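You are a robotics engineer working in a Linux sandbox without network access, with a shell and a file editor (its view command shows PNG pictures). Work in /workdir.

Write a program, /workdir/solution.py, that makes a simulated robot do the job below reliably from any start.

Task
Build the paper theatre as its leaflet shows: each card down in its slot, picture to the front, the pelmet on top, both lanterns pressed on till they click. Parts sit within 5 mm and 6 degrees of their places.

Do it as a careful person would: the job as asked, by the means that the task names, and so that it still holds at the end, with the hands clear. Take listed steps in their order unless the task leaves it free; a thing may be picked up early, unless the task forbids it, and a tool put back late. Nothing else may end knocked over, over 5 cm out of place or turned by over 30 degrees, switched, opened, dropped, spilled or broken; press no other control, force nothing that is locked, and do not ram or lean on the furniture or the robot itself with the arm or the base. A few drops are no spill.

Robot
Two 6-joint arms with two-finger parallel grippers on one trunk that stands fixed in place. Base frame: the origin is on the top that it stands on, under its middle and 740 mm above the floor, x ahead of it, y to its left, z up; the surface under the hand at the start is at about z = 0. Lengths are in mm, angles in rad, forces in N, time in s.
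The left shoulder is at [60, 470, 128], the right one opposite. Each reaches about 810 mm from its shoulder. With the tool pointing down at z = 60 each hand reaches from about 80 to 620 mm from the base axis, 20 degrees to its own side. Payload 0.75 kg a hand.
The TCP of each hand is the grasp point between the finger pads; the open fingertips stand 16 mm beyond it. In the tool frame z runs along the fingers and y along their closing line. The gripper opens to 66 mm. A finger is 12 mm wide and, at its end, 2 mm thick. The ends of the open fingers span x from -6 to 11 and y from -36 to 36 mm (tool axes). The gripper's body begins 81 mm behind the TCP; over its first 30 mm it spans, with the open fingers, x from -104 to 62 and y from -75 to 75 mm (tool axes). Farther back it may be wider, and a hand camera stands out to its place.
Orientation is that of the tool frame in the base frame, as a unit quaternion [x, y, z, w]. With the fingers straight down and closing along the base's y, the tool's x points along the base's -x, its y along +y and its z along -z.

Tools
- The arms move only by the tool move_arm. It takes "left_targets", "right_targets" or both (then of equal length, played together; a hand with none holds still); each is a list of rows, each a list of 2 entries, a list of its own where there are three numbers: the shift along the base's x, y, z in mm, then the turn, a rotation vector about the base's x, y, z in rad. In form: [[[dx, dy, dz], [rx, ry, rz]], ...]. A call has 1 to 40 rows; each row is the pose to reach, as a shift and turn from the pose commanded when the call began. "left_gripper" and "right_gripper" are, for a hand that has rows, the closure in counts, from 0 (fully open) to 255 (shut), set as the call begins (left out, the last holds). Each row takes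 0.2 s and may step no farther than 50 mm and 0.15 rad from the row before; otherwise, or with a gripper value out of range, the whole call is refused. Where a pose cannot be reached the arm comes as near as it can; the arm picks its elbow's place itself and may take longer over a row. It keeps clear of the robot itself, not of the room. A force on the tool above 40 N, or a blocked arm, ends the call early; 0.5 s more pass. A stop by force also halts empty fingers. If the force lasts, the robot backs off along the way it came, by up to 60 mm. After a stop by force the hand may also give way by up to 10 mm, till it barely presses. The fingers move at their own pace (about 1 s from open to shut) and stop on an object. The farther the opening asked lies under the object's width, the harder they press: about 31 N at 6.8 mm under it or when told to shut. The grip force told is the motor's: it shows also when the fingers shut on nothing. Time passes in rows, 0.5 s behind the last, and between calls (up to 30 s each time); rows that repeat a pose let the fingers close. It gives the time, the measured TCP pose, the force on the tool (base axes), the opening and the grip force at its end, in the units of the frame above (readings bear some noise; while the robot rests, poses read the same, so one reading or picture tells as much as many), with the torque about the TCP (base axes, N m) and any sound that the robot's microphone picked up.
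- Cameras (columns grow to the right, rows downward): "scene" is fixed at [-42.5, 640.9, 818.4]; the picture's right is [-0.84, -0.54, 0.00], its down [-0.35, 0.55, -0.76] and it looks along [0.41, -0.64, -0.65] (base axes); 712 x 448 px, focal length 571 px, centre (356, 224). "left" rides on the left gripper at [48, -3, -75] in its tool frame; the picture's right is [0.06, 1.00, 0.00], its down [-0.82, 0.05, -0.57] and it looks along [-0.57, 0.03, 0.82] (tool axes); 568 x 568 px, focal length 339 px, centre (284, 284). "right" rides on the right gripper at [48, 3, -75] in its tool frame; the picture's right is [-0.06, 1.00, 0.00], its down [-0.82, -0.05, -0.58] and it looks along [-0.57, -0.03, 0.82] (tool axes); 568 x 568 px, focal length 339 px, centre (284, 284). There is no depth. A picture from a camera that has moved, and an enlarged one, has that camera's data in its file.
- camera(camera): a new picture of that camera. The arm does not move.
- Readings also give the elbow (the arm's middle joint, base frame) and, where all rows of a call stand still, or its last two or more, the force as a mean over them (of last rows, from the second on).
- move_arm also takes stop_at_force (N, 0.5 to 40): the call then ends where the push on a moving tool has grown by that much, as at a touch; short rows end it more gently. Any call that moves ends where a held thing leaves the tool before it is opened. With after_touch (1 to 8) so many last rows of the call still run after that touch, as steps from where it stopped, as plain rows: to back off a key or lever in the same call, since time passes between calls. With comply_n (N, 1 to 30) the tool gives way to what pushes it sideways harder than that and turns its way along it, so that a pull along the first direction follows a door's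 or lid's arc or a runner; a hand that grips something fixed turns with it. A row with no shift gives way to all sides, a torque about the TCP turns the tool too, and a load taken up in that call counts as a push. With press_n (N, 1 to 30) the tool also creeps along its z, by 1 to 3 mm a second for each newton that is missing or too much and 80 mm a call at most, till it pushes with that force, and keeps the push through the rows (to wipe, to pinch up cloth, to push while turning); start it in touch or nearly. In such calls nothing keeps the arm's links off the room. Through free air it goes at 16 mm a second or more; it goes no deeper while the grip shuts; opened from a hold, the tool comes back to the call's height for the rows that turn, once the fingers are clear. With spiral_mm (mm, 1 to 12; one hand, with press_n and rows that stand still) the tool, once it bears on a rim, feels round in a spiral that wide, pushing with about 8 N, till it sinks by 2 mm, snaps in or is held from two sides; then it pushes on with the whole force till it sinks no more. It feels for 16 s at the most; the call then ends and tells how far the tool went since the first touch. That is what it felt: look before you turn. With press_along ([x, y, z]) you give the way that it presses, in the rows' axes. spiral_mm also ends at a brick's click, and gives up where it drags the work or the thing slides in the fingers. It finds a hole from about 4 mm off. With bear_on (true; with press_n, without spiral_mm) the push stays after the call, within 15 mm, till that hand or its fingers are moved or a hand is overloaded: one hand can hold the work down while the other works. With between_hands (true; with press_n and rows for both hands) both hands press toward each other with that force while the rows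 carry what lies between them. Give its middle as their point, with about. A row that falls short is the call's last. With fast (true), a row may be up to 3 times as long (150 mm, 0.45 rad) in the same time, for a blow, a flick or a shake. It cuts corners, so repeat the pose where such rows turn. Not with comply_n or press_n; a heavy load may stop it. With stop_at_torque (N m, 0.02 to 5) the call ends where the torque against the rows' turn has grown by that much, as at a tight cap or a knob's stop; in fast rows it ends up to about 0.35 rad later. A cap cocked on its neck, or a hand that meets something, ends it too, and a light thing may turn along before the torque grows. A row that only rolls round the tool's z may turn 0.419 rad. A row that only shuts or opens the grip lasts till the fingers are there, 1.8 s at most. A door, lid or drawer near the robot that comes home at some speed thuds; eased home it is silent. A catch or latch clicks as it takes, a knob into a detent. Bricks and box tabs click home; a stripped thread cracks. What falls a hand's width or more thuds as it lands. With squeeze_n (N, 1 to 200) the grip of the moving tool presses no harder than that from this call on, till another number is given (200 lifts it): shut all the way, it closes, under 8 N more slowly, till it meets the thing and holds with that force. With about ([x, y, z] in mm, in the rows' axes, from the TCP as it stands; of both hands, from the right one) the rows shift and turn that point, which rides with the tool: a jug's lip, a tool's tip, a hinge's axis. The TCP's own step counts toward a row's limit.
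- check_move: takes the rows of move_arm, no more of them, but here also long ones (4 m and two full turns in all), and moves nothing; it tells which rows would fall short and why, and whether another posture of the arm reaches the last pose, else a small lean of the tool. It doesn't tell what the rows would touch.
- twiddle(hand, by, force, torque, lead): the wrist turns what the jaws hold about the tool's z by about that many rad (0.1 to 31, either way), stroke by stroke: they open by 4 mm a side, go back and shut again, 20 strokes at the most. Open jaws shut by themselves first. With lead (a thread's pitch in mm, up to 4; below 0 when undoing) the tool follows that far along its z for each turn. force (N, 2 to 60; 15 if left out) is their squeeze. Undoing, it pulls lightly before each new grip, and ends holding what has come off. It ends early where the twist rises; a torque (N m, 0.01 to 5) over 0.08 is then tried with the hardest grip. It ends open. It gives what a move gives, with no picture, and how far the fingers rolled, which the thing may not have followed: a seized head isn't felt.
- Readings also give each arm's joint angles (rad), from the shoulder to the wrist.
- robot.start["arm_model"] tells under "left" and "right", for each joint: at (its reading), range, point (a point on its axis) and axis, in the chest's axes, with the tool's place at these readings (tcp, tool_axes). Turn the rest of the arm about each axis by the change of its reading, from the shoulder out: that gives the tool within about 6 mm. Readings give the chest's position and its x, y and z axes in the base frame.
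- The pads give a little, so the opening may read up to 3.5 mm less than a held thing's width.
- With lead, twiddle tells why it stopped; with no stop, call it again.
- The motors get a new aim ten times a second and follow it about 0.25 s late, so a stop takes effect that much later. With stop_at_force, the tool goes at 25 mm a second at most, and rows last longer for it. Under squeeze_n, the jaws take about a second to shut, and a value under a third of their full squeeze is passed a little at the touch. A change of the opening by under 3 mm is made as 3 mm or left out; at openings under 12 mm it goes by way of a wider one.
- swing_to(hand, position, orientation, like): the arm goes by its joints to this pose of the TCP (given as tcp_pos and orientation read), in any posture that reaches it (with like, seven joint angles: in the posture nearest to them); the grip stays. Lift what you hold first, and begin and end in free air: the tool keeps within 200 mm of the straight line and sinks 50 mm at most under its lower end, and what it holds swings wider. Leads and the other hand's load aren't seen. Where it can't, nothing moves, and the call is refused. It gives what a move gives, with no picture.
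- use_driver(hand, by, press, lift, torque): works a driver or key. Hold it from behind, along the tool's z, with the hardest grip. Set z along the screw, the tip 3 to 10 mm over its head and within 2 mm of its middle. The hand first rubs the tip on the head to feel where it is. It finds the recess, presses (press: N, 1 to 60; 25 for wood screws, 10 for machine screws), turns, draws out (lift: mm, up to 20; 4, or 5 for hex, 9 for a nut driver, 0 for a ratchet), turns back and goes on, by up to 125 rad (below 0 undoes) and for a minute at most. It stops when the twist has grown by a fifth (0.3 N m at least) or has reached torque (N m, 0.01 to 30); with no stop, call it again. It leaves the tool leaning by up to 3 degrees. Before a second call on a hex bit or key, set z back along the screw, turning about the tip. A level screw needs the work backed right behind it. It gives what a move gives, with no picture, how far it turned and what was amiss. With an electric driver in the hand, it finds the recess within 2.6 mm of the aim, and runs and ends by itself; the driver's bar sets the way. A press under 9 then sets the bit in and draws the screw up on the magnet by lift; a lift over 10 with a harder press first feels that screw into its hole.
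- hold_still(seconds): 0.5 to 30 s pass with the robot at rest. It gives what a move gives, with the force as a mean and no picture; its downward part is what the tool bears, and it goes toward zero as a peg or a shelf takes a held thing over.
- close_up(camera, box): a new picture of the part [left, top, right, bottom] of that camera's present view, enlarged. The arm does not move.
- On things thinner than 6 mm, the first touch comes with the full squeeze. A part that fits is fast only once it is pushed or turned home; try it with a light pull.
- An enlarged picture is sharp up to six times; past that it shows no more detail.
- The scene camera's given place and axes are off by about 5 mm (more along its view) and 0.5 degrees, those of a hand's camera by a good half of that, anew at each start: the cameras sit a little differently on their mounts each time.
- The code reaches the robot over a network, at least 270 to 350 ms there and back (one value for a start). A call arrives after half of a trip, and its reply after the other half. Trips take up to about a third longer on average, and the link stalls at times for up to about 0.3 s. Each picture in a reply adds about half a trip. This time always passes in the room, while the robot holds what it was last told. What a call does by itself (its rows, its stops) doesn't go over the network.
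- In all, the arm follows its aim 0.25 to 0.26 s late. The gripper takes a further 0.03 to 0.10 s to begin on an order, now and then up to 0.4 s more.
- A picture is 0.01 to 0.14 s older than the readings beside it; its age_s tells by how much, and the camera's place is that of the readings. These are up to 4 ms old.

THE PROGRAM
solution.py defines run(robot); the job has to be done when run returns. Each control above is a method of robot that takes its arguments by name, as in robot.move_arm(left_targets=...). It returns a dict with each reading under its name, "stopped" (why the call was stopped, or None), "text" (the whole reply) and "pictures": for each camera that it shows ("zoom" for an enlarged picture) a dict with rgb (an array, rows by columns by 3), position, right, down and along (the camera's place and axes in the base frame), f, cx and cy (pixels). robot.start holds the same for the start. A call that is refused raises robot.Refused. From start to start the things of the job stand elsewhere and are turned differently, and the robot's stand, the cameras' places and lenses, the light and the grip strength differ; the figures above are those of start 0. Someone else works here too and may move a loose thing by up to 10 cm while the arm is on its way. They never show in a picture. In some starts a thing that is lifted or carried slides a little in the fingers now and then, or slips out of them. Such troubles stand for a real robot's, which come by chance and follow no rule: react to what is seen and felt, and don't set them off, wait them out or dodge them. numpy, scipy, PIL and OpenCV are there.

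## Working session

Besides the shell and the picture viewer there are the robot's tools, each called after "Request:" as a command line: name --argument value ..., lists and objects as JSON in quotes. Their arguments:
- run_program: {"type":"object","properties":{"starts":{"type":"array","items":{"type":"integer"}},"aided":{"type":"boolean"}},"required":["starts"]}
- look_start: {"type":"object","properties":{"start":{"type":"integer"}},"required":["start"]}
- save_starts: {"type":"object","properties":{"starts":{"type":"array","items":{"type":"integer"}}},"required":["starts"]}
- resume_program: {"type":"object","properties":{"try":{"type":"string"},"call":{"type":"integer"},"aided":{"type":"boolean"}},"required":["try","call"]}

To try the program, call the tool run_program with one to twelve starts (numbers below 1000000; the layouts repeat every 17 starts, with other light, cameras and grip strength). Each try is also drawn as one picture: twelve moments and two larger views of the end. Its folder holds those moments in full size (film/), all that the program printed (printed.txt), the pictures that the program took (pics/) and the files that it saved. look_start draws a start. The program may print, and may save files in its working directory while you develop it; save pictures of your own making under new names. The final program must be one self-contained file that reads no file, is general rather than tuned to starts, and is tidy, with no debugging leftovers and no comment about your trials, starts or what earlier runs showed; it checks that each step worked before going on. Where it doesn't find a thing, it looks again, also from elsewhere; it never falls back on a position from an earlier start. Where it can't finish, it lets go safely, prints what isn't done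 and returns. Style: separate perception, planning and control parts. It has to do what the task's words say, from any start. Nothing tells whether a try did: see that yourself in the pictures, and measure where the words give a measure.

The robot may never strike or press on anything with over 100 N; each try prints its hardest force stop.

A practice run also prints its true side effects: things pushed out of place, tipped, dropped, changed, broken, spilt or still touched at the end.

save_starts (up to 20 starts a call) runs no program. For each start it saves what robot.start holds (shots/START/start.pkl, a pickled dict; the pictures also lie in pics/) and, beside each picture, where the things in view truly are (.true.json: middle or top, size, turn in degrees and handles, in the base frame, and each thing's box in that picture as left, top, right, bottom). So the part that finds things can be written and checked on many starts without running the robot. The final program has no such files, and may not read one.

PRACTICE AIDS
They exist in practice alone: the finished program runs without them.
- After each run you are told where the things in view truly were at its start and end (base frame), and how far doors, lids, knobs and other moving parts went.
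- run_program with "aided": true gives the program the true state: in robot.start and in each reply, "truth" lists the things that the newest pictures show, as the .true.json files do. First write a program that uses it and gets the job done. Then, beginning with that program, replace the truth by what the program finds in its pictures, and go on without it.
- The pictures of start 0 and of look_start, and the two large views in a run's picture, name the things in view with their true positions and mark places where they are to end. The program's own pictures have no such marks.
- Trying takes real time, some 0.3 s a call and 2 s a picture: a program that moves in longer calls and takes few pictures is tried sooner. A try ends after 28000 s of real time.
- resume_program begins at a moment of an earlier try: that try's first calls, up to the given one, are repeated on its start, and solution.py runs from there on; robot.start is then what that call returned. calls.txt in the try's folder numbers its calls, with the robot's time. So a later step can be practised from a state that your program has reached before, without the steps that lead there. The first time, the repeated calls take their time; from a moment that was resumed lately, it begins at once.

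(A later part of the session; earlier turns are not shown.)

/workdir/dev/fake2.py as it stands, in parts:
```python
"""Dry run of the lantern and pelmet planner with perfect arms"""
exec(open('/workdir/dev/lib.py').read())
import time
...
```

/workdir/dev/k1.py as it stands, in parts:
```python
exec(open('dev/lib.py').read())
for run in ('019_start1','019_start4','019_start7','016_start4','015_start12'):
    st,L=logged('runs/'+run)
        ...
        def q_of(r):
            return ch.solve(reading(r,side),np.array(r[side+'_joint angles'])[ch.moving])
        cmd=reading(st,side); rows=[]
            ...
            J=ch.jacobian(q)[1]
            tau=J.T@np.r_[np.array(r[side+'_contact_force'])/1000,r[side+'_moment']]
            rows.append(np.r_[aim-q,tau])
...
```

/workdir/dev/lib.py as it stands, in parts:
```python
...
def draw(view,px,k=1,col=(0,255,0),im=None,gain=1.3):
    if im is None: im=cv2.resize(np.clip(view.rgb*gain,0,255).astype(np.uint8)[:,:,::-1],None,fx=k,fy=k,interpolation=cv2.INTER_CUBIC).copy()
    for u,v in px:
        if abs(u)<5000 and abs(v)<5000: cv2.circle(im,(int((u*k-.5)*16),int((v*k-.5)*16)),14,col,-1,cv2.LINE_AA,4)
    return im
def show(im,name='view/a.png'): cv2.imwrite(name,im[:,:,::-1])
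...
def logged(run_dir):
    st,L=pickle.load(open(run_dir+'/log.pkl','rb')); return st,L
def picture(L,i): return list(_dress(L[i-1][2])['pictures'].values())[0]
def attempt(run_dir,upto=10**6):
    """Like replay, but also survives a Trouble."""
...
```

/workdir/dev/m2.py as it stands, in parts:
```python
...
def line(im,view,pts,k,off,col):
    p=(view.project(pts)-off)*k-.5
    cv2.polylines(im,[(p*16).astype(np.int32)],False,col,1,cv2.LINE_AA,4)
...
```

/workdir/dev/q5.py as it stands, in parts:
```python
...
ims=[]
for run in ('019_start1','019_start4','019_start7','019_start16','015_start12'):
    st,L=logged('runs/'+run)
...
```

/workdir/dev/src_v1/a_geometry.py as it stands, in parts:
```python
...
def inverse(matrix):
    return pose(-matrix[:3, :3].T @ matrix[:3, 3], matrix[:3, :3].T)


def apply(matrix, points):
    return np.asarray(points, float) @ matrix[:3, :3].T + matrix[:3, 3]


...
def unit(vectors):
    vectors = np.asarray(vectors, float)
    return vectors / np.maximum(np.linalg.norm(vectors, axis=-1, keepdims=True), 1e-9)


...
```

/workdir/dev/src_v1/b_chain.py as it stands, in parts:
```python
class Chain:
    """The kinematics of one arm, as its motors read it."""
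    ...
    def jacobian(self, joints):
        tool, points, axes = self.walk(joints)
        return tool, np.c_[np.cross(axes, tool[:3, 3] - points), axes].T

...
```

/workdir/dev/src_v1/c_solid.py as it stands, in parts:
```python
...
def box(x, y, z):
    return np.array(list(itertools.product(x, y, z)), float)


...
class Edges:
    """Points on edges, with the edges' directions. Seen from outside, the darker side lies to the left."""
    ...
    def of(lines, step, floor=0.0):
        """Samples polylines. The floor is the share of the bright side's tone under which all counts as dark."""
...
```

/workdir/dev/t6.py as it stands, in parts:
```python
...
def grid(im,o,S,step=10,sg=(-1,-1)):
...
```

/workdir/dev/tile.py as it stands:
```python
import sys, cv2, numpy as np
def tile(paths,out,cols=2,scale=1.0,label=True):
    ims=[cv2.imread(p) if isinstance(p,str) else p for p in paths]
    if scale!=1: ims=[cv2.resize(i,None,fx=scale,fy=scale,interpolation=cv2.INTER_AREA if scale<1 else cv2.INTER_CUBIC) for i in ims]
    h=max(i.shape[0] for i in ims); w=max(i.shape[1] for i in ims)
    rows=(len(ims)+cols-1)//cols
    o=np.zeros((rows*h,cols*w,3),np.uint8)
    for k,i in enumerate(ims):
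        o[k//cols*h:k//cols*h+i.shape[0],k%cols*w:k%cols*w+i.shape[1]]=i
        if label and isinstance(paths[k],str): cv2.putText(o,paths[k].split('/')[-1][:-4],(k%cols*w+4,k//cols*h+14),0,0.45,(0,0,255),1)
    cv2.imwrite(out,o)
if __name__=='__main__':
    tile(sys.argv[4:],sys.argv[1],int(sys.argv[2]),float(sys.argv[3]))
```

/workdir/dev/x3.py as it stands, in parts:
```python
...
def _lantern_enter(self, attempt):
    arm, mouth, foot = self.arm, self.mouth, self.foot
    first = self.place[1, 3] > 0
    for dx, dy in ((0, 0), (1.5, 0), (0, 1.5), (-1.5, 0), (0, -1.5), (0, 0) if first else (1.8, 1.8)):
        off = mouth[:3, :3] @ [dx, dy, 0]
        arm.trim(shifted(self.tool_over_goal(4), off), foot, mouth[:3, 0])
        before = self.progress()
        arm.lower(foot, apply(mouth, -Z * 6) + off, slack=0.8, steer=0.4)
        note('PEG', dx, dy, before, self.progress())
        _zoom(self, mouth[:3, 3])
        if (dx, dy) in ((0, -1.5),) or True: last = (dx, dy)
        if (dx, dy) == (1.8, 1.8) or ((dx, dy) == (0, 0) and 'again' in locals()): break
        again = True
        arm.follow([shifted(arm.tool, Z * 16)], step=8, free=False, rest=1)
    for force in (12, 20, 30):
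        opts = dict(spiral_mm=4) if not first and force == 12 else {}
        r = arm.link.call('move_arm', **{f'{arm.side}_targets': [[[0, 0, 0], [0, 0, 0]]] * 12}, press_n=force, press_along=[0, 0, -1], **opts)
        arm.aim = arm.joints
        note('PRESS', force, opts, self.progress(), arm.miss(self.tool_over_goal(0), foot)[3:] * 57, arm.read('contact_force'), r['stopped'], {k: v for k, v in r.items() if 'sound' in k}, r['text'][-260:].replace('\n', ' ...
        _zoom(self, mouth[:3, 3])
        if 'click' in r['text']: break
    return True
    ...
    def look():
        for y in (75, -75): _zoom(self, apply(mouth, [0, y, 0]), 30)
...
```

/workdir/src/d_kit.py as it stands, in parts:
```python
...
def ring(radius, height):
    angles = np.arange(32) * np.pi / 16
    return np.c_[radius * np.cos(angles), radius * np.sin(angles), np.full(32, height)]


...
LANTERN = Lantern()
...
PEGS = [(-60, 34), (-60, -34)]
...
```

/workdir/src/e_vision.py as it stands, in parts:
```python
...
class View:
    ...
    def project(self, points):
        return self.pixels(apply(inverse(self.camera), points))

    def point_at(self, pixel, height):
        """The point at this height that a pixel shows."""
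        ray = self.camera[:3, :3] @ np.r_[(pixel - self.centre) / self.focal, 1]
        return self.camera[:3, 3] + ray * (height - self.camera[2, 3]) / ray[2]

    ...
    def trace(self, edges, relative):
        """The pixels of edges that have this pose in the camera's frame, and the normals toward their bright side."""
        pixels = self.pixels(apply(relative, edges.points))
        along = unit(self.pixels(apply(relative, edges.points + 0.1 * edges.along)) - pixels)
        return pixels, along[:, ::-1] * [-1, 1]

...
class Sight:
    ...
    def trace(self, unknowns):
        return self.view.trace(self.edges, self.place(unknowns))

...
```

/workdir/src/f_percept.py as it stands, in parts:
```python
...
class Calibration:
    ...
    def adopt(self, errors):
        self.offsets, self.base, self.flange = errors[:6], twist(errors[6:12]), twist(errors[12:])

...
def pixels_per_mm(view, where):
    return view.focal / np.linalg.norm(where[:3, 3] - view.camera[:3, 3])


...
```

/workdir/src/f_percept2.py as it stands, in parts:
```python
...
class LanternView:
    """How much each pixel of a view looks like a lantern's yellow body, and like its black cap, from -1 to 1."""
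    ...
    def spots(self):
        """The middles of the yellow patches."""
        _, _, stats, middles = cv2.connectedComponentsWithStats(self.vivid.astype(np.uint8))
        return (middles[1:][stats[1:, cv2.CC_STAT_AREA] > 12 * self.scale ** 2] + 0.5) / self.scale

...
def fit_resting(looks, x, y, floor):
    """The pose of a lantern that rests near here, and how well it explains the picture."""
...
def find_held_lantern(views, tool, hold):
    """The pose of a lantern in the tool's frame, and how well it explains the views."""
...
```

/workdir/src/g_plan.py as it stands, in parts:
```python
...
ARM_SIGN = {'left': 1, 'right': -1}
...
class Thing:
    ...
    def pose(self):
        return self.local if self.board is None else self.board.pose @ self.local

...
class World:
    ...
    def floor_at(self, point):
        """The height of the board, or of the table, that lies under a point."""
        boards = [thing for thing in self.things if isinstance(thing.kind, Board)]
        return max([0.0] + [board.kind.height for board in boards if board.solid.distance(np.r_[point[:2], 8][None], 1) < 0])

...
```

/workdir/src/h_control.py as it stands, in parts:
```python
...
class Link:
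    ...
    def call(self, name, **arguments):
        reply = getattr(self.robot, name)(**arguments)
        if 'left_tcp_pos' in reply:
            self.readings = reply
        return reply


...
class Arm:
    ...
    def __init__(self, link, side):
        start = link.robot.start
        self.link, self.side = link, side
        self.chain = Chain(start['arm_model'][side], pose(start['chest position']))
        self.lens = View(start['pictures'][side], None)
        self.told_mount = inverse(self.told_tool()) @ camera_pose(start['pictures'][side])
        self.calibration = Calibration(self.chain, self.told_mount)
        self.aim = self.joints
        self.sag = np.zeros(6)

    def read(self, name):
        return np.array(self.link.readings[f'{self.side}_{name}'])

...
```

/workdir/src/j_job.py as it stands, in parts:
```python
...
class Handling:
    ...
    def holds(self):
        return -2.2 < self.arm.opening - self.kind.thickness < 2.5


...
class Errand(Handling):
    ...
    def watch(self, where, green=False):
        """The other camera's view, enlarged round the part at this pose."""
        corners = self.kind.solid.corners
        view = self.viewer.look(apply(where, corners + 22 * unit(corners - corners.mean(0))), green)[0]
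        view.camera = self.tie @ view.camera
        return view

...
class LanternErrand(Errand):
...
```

View /workdir/view/a.png

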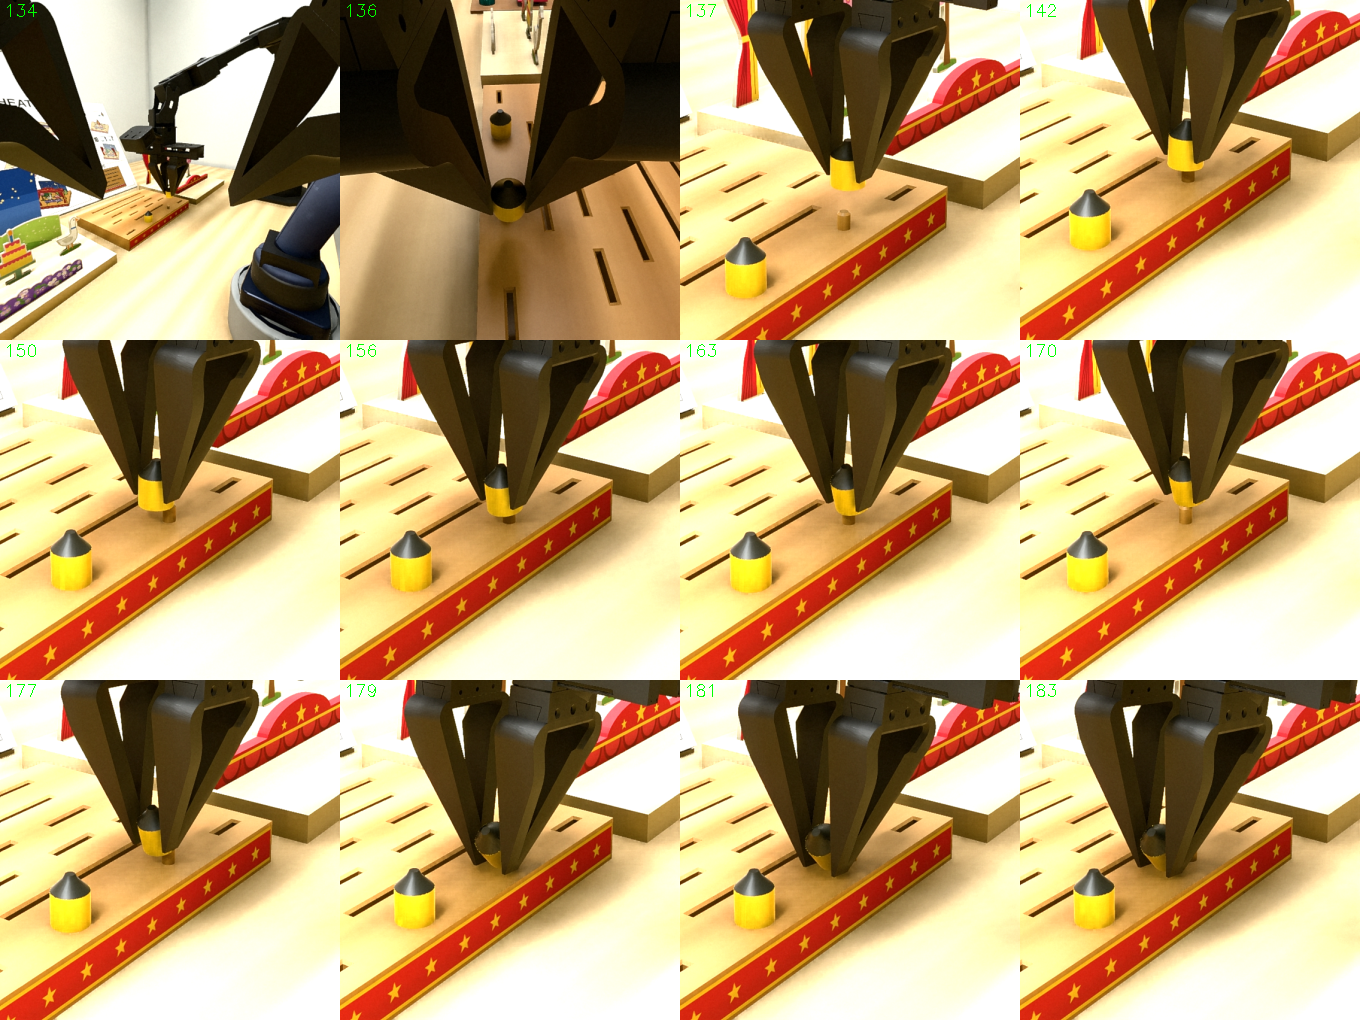

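```bash
cd /workdir && cat > dev/p1.py <<'E'
exec(open('dev/lib.py').read())
exec(open('dev/x3.py').read())
run_dir=sys.argv[1]
shots=[]
def snap(e,view,tag):
    px=lambda pts: view.project(pts)
    held=e.held; goal=e.goal
    c=view.project(apply(goal,[[0,0,14]]))[0] if tag!='own' else view.project(apply(held,[[0,0,0]]))[0]
    s=pixels_per_mm(view,held); r=int(26*s); k=320/(2*r)
    M=np.array([[k,0,-(c[0]-r)*k+ (k-1)/2],[0,k,-(c[1]-r)*k+(k-1)/2]])
    im=cv2.warpAffine(np.clip(view.rgb*(1.8 if tag=='own' else 1.0),0,255).astype(np.uint8)[:,:,::-1],M,(320,320),flags=cv2.INTER_CUBIC).copy()
    for pts,col in ((apply(held,np.r_[LANTERN.body,LANTERN.cap[1][32:]]),(255,0,0)),(apply(goal,np.r_[ring(2.5,0),ring(2.5,8)][::2]),(0,160,0))):
        for u,v in (px(pts)-(c-r))*k: cv2.circle(im,(int((u-.5)*16),int((v-.5)*16)),10,col,-1,cv2.LINE_AA,4)
    im=np.ascontiguousarray(im[::-1,::-1]); cv2.putText(im,f'{len(_LOG)} {tag}',(4,16),0,.5,(0,0,255),1); shots.append(im)
def _zoom(e,point,r=22):
    v=e.viewer.look(point+box([-r,r],[-r,r],[-r,r])*.7)[0]; v.camera=e.tie@v.camera; snap(e,v,'z')
def see_hold(self):
    v=self.watch(self.held); self.adopt(*find_held_lantern([self.own_view,v],self.arm.tool,self.transfer.hold)); snap(self,self.own_view,'own'); snap(self,v,'w')
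LanternErrand.see_hold=see_hold
b=attempt(run_dir,int(sys.argv[2]))
ims=[shots[i] for i in map(int,sys.argv[3:])] if sys.argv[3:] else shots
ims+=[ims[0]*0]*(-len(ims)%4)
cv2.imwrite('view/a.png',np.vstack([np.hstack(ims[i:i+4]) for i in range(0,len(ims),4)])); print(len(shots))
E
python3 dev/p1.py runs/023_start1 186 0 1 2 5 6 7 9 11 12 13 14 16
```

```text
24
```

View /workdir/view/a.png

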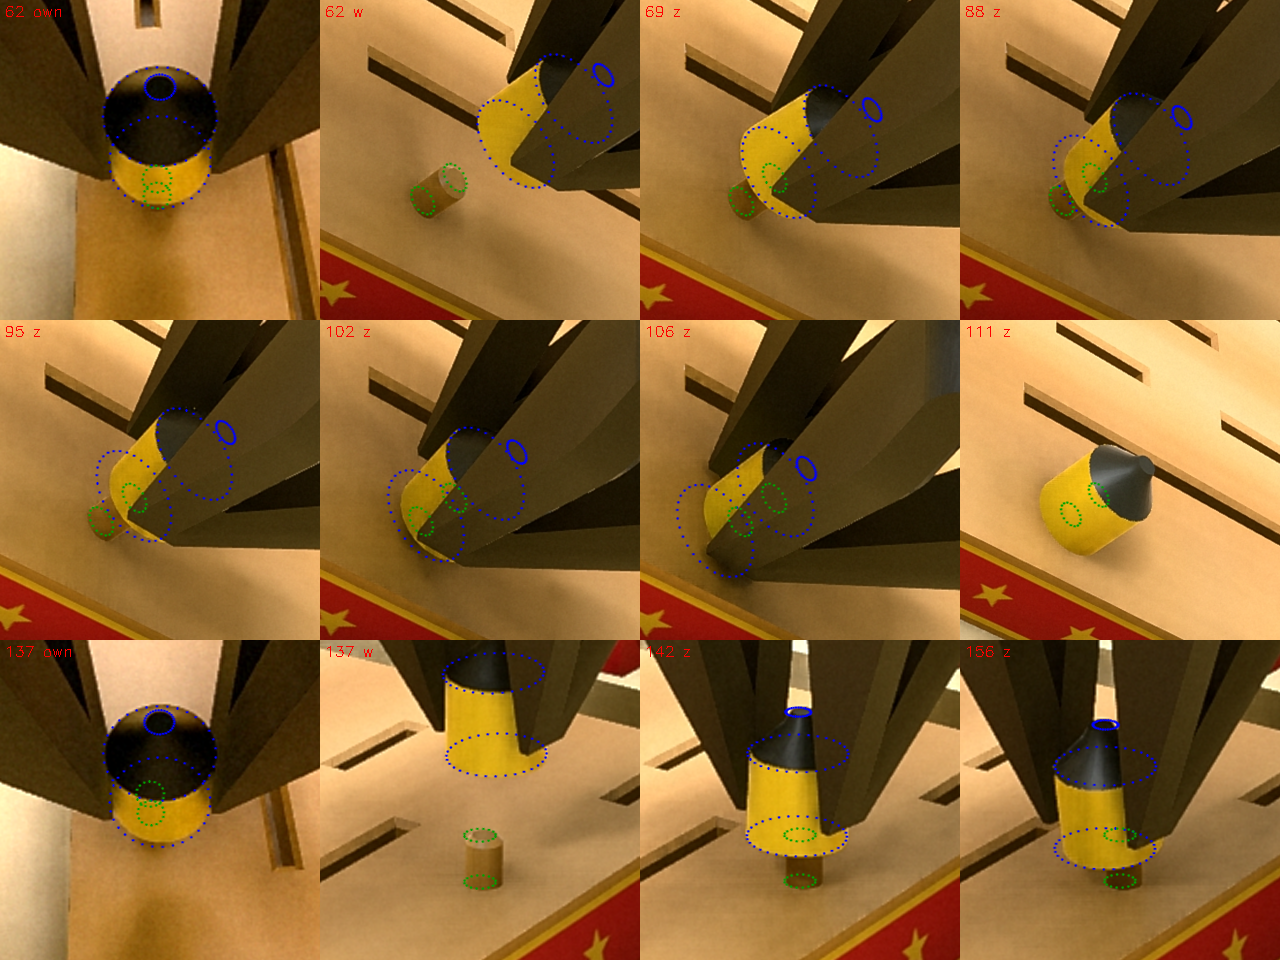

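```bash
cd /workdir && cat > dev/t1.py <<'E'
exec(open('dev/lib.py').read())
import matplotlib; matplotlib.use('Agg'); import matplotlib.pyplot as plt
runs=['015_start12','016_start1','016_start16','016_start4','019_start7','023_start1','023_start14','023_start15']
fig,ax=plt.subplots(len(runs),4,figsize=(14,11))
for r,run_ in enumerate(runs):
    st,L=logged('runs/'+run_)
    for s,side in enumerate(('right','left')):
        ch=Chain(st['arm_model'][side],pose(st['chest position'])); prev=None; D=[]
        for n,a,rep in L:
            if 'left_tcp_pos' not in rep: continue
            q=np.array(rep[side+'_joint angles'])[ch.moving]
            if side+'_targets' in a and prev is not None:
                _,J=ch.jacobian(q); tau=J.T@np.r_[np.array(rep[side+'_contact_force'])/1000,rep[side+'_moment']]
                D.append(np.r_[q-prev,tau])
            prev=q
        D=np.array(D)
        for k,j in enumerate((1,2)):
            ax[r,2*s+k].plot(np.clip(D[:,j],-.05,.05),D[:,6+j],'.',ms=2); ax[r,2*s+k].set_ylim((-6,6) if j==1 else (-4,4)); ax[r,2*s+k].grid(); ax[r,2*s+k].set_title(f'{run_} {side} j{j}',fontsize=8,pad=1)
plt.tight_layout(pad=.3); plt.savefig('view/a.png',dpi=95)
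E
python3 dev/t1.py
```

```text
Traceback (most recent call last):
  File "/workdir/dev/t1.py", line 2, in <module>
    import matplotlib; matplotlib.use('Agg'); import matplotlib.pyplot as plt
    ^^^^^^^^^^^^^^^^^
ModuleNotFoundError: No module named 'matplotlib'
```

View /workdir/view/a.png

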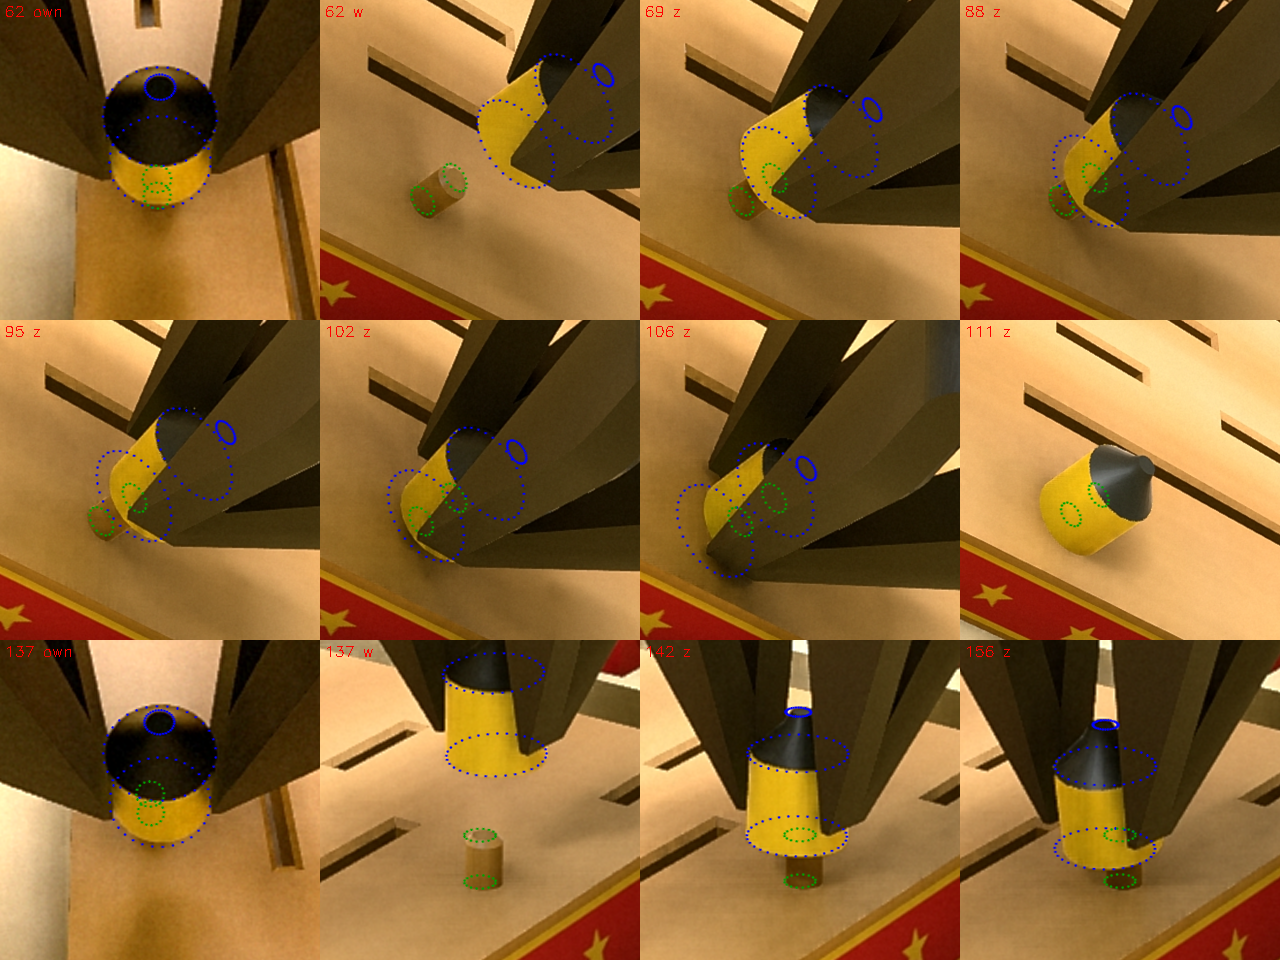

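```bash
cd /workdir && cat > dev/t1.py <<'E'
exec(open('dev/lib.py').read())
runs=['016_start1','016_start16','016_start4','019_start7','023_start14']
W,H=300,190
im=np.full((H*len(runs),W*4,3),255,np.uint8)
for r,run_ in enumerate(runs):
    st,L=logged('runs/'+run_)
    for s,side in enumerate(('right','left')):
        ch=Chain(st['arm_model'][side],pose(st['chest position'])); prev=None; D=[]
        for n,a,rep in L:
            if 'left_tcp_pos' not in rep: continue
            q=np.array(rep[side+'_joint angles'])[ch.moving]
            if side+'_targets' in a and prev is not None:
                _,J=ch.jacobian(q); tau=J.T@np.r_[np.array(rep[side+'_contact_force'])/1000,rep[side+'_moment']]
                D.append(np.r_[q-prev,tau])
            prev=q
        D=np.array(D)
        for k,j in enumerate((1,2)):
            x0,y0=(2*s+k)*W,r*H; top=6 if j==1 else 3
            for t in range(-top,top+1): cv2.line(im,(x0+10,int(y0+H/2-t*H/2/top)),(x0+W-10,int(y0+H/2-t*H/2/top)),(150,150,150) if t==0 else (225,225,225))
            cv2.line(im,(x0+W//2,y0),(x0+W//2,y0+H),(150,150,150))
            for d in D: cv2.circle(im,(int(x0+W/2+np.clip(d[j],-.04,.04)*(W/2-14)/.04),int(y0+H/2-np.clip(d[6+j],-top,top)*H/2/top)),1,(200,0,0),-1)
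            cv2.putText(im,f'{run_} {side} j{j}',(x0+10,y0+12),0,.4,(0,0,200))
cv2.imwrite('view/a.png',im)
E
python3 dev/t1.py
```

```text
(no output)
```

View /workdir/view/a.png

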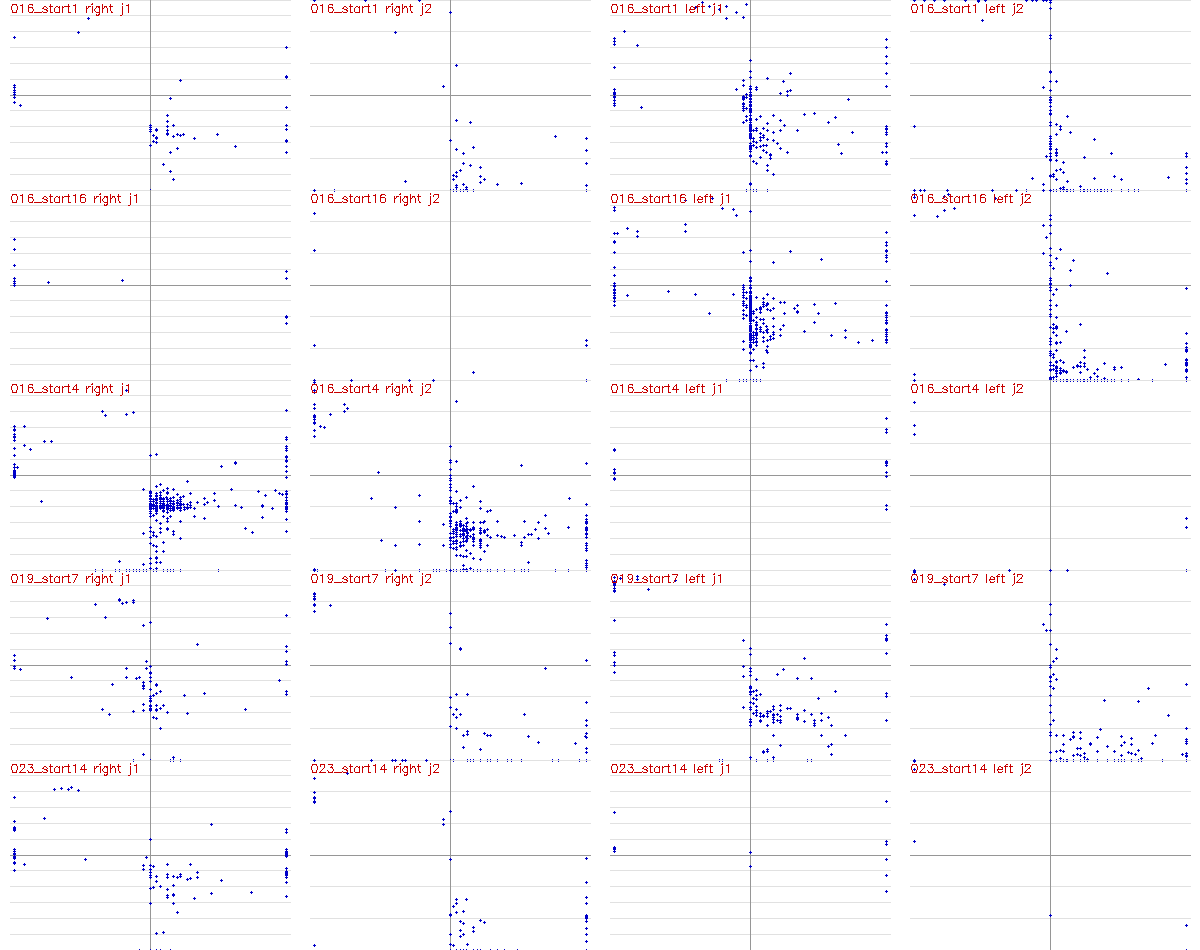

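```bash
cd /workdir && cat > dev/t2.py <<'E'
exec(open('dev/lib.py').read())
for run_ in ['015_start12','016_start1','016_start16','016_start4','019_start1','019_start16','019_start4','019_start7','023_start1','023_start14','023_start15']:
    st,L=logged('runs/'+run_)
    for side in ('right','left'):
        prev=None; D=[]
        for n,a,rep in L:
            if 'left_tcp_pos' not in rep: continue
            p=np.array(rep[side+'_tcp_pos'])
            if side+'_targets' in a and prev is not None and 'press_n' not in a:
                c=np.array(a[side+'_targets'][-1][0]); d=p-prev
                if -8<c[2]<-2 and d[2]<0.7*c[2]: D.append([np.hypot(p[0]-60,abs(p[1])*np.sign(p[1])-470*ARM_SIGN[side]),rep[side+'_contact_force'][2]])
            prev=p
        D=np.array(D).reshape(-1,2)
        for lo,hi in ((0,350),(350,480),(480,600),(600,900)):
            f=D[(D[:,0]>lo)&(D[:,0]<=hi),1]
            if len(f)>=6: print(run_,side,lo,len(f),np.percentile(f,[10,25,50,75,90]))
E
python3 dev/t2.py; grep -n "lower" runs/019_start7/notes.txt | sed -n 1,30p | cut -c1-120
```

```text
015_start12 right 350 20 [5.34 5.88 6.5  6.8  7.33]
015_start12 right 480 9 [2.84 3.1  4.9  6.3  7.38]
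015_start12 left 600 15 [2.02 3.5  6.3  6.55 7.08]
016_start1 right 350 11 [6.1 6.5 6.8 7.1 7.8]
016_start1 left 480 11 [0.8 2.4 4.3 5.  7.8]
016_start1 left 600 25 [-1.06  1.3   4.9   5.7   6.1 ]
016_start16 left 480 65 [0.82 2.   3.9  6.   7.14]
016_start4 right 0 47 [6.26 6.55 6.9  7.4  7.82]
016_start4 right 350 38 [5.74 6.03 6.4  6.8  7.39]
019_start1 right 480 9 [3.06 3.3  4.3  6.4  6.82]
019_start1 left 600 19 [4.74 4.95 5.6  6.3  6.72]
019_start16 right 480 7 [3.78 4.95 5.8  6.4  7.78]
019_start16 left 480 12 [5.44 5.8  6.45 6.92 8.83]
019_start4 right 0 20 [5.9  6.65 7.1  7.95 8.91]
019_start4 right 350 16 [5.6  5.97 6.7  7.43 7.6 ]
019_start7 right 480 6 [4.1  5.8  6.15 6.28 6.65]
019_start7 left 480 19 [5.66 5.85 6.2  6.8  8.  ]
023_start1 right 0 21 [0.6 6.7 7.6 7.9 8.2]
023_start1 right 350 31 [3.5  4.8  6.3  6.95 7.8 ]
023_start14 right 0 10 [7.28 7.4  7.95 8.17 8.36]
023_start14 right 350 10 [2.4  4.67 5.55 6.62 8.93]
023_start15 right 0 17 [6.14 6.8  7.1  8.2  8.4 ]
023_start15 right 350 14 [4.91 5.53 6.5  6.7  8.28]
17:[55]     lower [ 0.55 -0.17  5.29] 0.03 [ 1.1 -3.   4.7]
18:[56]     lower [ 0.13 -0.17 -0.69] -0.02 [ 0.9 -2.9  6.2]
19:[57]     lower [-0.14  0.01  0.34] 0.45 [ 1.1 -2.1  6.8]
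48:[90]     lower [ 0.86 -1.66  5.11] 2.61 [ 4.4 -7.1 10.8]
49:[91]     lower [ 1.62 -3.4   4.95] 8.41 [ 5.2 -7.5 13.2]
77:[124]     lower [ 0.26 -0.3   3.79] 2.24 [ 1.  -2.1  5.4]
78:[125]     lower [ 0.51 -0.6  -1.08] 2.16 [ 1.1 -2.8  5.9]
79:[126]     lower [ 0.16  0.15 -0.42] 0.07 [ 3.4 -6.6  7.6]
102:[154]     lower [ 0.71 -0.62  4.13] 1.66 [ 0.8 -3.4  5.7]
103:[155]     lower [ 0.03 -0.52  0.29] 2.94 [ 0.4 -1.4  6. ]
104:[156]     lower [-0.05 -0.15  0.66] -0.21 [-0.3 -0.6  6.9]
125:[182]     lower [-0.86 -0.64  4.35] 0.60 [-0.1  0.7  6.8]
126:[183]     lower [-1.38 -1.63  3.05] 4.65 [ 1.5 -1.2 10.1]
127:[184]     lower [-0.57 -2.79  2.73] 8.38 [ 1.3 -0.4 12.3]
129:[186]     lower [ 0.2   0.02 -0.02] 0.98 [ 2.3 -2.5  9.6]
154:[216]     lower [-0.53 -0.4   4.42] 0.65 [ 1.9 -3.1  5.8]
155:[217]     lower [-0.14 -1.59  4.02] 5.68 [ 2.6  0.3 10.5]
156:[218]     lower [ 0.7  -2.86  3.67] 10.35 [ 1.7 -0.2 14.8]
158:[220]     lower [-0.81  1.26 -0.05] 0.95 [ 1.2  0.5 10.1]
190:[261]     lower [1.01 0.03 5.83] 1.69 [11.1 20.3  3.5]
191:[262]     lower [0.72 0.85 2.65] 3.81 [11.5 20.   3.1]
192:[263]     lower [0.73 1.07 0.46] 5.27 [10.  16.6  3.3]
193:[264]     lower [-0.09 -0.16  2.36] 0.71 [ 9.8 16.4  2.5]
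194:[265]     lower [0.12 0.23 1.25] 2.96 [ 9.3 14.6  4.2]
195:[266]     lower [-0.02  0.5   0.07] 4.03 [ 8.1 13.8  4.7]
223:[297]     lower [0.51 0.05 5.81] 0.53 [1.7 2.4 6.2]
224:[298]     lower [0.84 0.36 3.62] 3.67 [ 7.7 11.5 16.1]
225:[299]     lower [1.79 1.18 3.41] 8.08 [ 6.3 10.1 19.1]
248:[327]     lower [0.05 0.55 8.04] 3.51 [ 8.6 13.4  0.7]
249:[328]     lower [-0.85  0.94  5.84] 6.61 [10.7 17.3  5.7]
```

```bash
cd /workdir && cat > dev/p2.py <<'E'
exec(open('dev/lib.py').read())
_ss=sight_stage; seen=[]
def sight_stage(view,stage,solids):
    r=_ss(view,stage,solids)
    if r is not None: seen.append((view,r[0],solids,stage))
    return r
for run_ in ('023_start1','023_start14','023_start15'):
    attempt('runs/'+run_,35)
print(len(seen))
def sides(eye,peg,r):
    a=unit(np.r_[(peg-eye)[:2],0]); s=np.cross(a,Z)  # to the right
    return s,[[peg+s*r+Z*1,peg+s*r+Z*7],[peg-s*r+Z*7,peg-s*r+Z*1]]
for p in PEGS:
    rows=[];crops=[]
    for view,cam,solids,stage in seen:
        peg=np.r_[p,0.]; s,lines=sides(cam[:3,3],peg,3.0); offs=[]
        for l in lines:
            e=Edges.of([l],1.0); px,n=view.trace(e,inverse(cam)); o,strong=view.snap(px,n,e.floor,2.0)
            offs.append(np.median(o)/view.focal*apply(inverse(cam),peg)[2] if strong.mean()>.6 and view.holds(px).all() else np.nan)
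        if np.isfinite(offs).all(): rows.append([s[0],s[1],(offs[0]-offs[1])/2,(offs[0]+offs[1])/2])
    rows=np.array(rows); sol=np.linalg.lstsq(rows[:,:2],rows[:,2],rcond=None)[0]
    print(p,len(rows),sol,np.std(rows[:,:2]@sol-rows[:,2]),'radius',3+np.median(rows[:,3]))
E
python3 dev/p2.py
```

```text
42
(-60, 34) 42 [ 0.04 -0.19] 0.12706300535166148 radius 2.928923753327443
(-60, -34) 40 [ 0.01 -0.23] 0.20318388436931556 radius 2.9587412232664914
```

```bash
cd /workdir && grep -v "lower\|trim" runs/023_start14/notes.txt | sed -n '/^\[10[0-9]\]/,/^\[12[0-9]\]/p' | cut -c1-130 | head -24; python3 - <<'E'
exec(open('dev/lib.py').read())
out=[]
for r,c in (('023_start14',117),('023_start15',142)):
    st,L=logged('runs/'+r)
    idx=[i+1 for i,(n,a,rep) in enumerate(L[:c]) if rep.get('pictures')][-2:]
    for i in idx: out.append(np.clip(picture(L,i)['rgb'][::-1,::-1]*1.3,0,255).astype(np.uint8))
show(cv2.resize(np.hstack(out),None,fx=.6,fy=.6,interpolation=cv2.INTER_AREA))
E
```

```text
[102] PEG 0 0 [-0.43  0.09  5.05] [ 0.55  2.03 -2.53]
[104] PRESS 12 {} [ 0.14  2.95 -7.74] [-0.83  0.62 -0.03] [ 1.4  5.1 17.2] None {} s: [1.173, 0.367, 0.0, 1.726, -0.042, 0.951, -0
[106] PRESS 20 {} [  0.32   4.28 -11.  ] [-1.38  0.72  0.1 ] [-3.  -0.6 24.9] None {} .173, 0.37, 0.0, 1.733, -0.042, 0.93, -0.412
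[108] PRESS 30 {} [  1.12   5.84 -10.97] [-1.94  0.97  0.13] [-3.  -3.4 36.3] None {} 173, 0.367, 0.0, 1.738, -0.042, 0.916, -0.41
[114]   lantern [ 288.17 -370.56   23.  ] [0. 0. 1.] -0.45
[114]   lantern [ 288.41 -370.24   23.  ] [0. 0. 1.] -0.46
[114]   lantern [ 229.69 -314.15   24.  ] [-0.31  0.95  0.  ] 0.70
[114]   lantern [ 286.89 -339.75   24.  ] [0.13 0.99 0.  ] -0.32
[114]   lantern [ 271.26 -315.27   24.  ] [-1.   -0.06  0.  ] -0.36
[114] plan lantern right tilt 45.00 0.00
[114] righting [ 166.45 -205.54    0.7 ] [-0.   -0.09  1.  ]
[117] MISHAP a lantern is not where it was
[121]   lantern [ 285.38 -369.93   23.  ] [0. 0. 1.] -0.42
```

View /workdir/view/a.png

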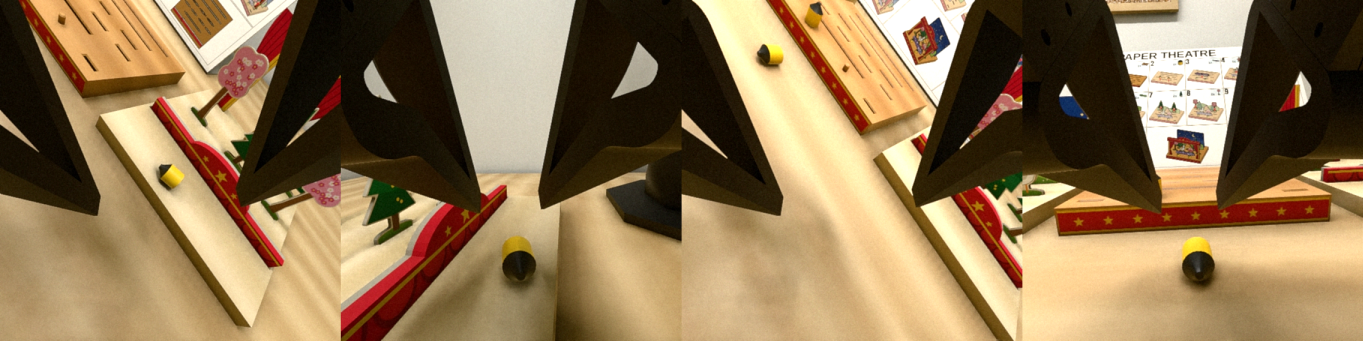

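```bash
cd /workdir && cat > dev/p3.py <<'E'
exec(open('dev/lib.py').read())
exec(open('dev/x3.py').read())
_fl=find_lanterns; ims=[]
def find_lanterns(view,floor_at,near,reach):
    r=_fl(view,floor_at,near,reach)
    if reach<20:
        looks=LanternView(view); w,share=fit_resting(looks,*near[:2],floor_at(near))
        print(len(_LOG),len(r),near,apply(w,Z*7),w[:3,2],share,[view.point_at(s,floor_at(near)+7) for s in looks.spots()][:2])
        if not r and len(ims)<4:
            c=view.project(near[None])[0].astype(int); im=draw(view,view.project(apply(w,np.r_[LANTERN.body,LANTERN.cap[1]])),2)
            ims.append(np.pad(im,((200,200),(200,200),(0,0)))[2*c[1]+50:2*c[1]+350,2*c[0]+50:2*c[0]+350][::-1,::-1])
    return r
attempt('runs/023_start14',130); attempt('runs/023_start15',160)
cv2.imwrite('view/a.png',np.hstack(ims))
E
python3 dev/p3.py
```

```text
44 1 [ 237.65 -376.14   23.  ] [ 237.43 -376.02   23.  ] [0. 0. 1.] 0.9135141297418247 [array([ 231.48, -378.56,   23.  ]), array([ 226.9 , -312.84,   23.  ])]
117 0 [ 229.69 -314.15   24.  ] [ 230.61 -313.66   24.  ] [-0.33  0.95  0.  ] 0.901373500780225 [array([ 275.72, -286.33,   23.  ]), array([ 234.91, -326.  ,   23.  ])]
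124 0 [ 229.9  -314.27   24.  ] [ 230.52 -313.67   24.  ] [-0.33  0.94  0.  ] 0.9102386114939837 [array([ 275.76, -291.19,   23.  ]), array([ 234.74, -325.92,   23.  ])]
130 0 [ 229.85 -314.37   24.  ] [ 230.4  -313.47   24.  ] [-0.33  0.94  0.  ] 0.9049282162740084 [array([ 275.41, -279.77,   23.  ]), array([ 234.6 , -325.74,   23.  ])]
43 1 [ 243.63 -386.58   23.  ] [ 243.16 -386.5    23.  ] [0. 0. 1.] 0.88049467943368 [array([ 236.55, -388.06,   23.  ]), array([ 285.2 , -373.29,   23.  ])]
114 1 [ 250.14 -269.     24.  ] [ 251.47 -268.4    24.  ] [ 0.1  -0.99  0.  ] 0.9477711036228705 [array([ 251.47, -267.36,   23.  ]), array([243.47, -76.46,  23.  ])]
142 0 [ 178.43 -115.41    8.  ] [ 179.62 -113.55    8.  ] [-1.   -0.01  0.  ] 0.8590494553461002 [array([ 192.24, -113.46,    7.  ]), array([237.38, -24.6 ,   7.  ])]
154 0 [ 178.88 -115.28    8.  ] [ 179.28 -113.54    8.  ] [-1.   -0.01  0.  ] 0.8497239429605251 [array([ 192.22, -113.47,    7.  ]), array([237.07, -24.86,   7.  ])]
```

View /workdir/view/a.png

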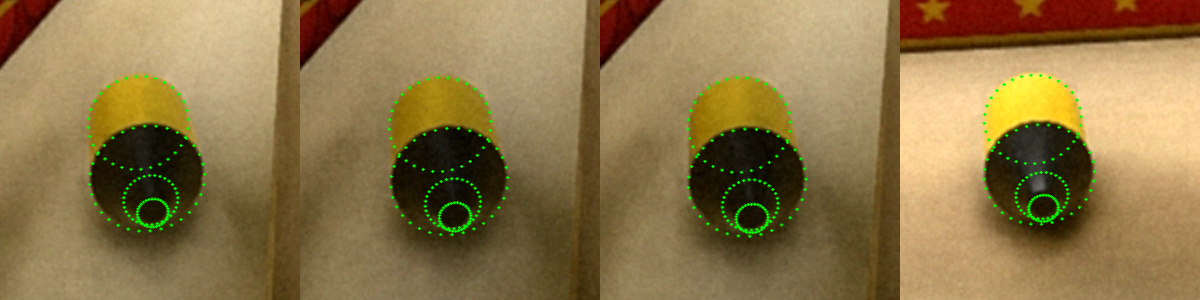

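```bash
cd /workdir && python3 - <<'E'
exec(open('dev/lib.py').read())
import collections
for r in sorted(glob.glob('runs/0[12]*')):
    if not os.path.exists(r+'/log.pkl'): continue
    try: st,L=logged(r)
    except Exception as e: continue
    try: h=[(i+1,rep.get('heard'),[l for l in rep['text'].split('\n') if 'heard' in l]) for i,(n,a,rep) in enumerate(L) if 'heard' in rep['text']]
    except Exception as e: continue
    if h: print(r,h[:6])
st,L=logged('runs/023_start1'); print(L[104][2].keys()); print(L[104][2]['text'][-300:])
E
tail -12 runs/023_start1/printed.txt | cut -c1-200
```

```text
runs/023_start1 [(105, 'snap', ['heard: snap'])]
dict_keys(['stopped', 'text', 'clock', 'left_tcp_pos', 'left_orientation', 'left_contact_force', 'left_mean force', 'left_moment', 'left_gripper_width', 'left_gripper_force', 'left_joint angles', 'left_elbow', 'right_tcp_pos', 'right_orientation', 'right_contact_force', 'right_mean force', 'right_moment', 'right_gripper_width', 'right_gripper_force', 'right_joint angles', 'right_elbow', "right joints allow a turn about the tool's z of", 'chest position', 'chest axes', 'heard', 'pictures'])
rce: 33.0
right_joint angles: [1.127, 0.37, 0.0, 1.719, 0.07, 0.995, -0.44]
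right_elbow: [130.1, -322.0, 386.0]
right joints allow a turn about the tool's z of: [3.491, -2.618]
chest position: [0.1, 0.0, 128.0]
chest axes: [[1.0, 0.0, 0.0002], [0.0, 1.0, -0.0001], [-0.0002, 0.0001, 1.0]]
heard: snap
    CardErrand(self.crew, part, pose([*slot, 0])).carry_out()
    ~~~~~~~~~~~~~~~~~~~~~~~~~~~~~~~~~~~~~~~~~~~~~~~~~~~~~~~^^
  File "solution.py", line 1620, in carry_out
    self.fetch()
    ~~~~~~~~~~^^
  File "solution.py", line 1611, in fetch
    self.take()
    ~~~~~~~~~^^
  File "solution.py", line 1499, in take
    raise Mishap(f'something is in the way of taking the {self.kind.name}')
<run_path>.Mishap: something is in the way of taking the right curtain
```

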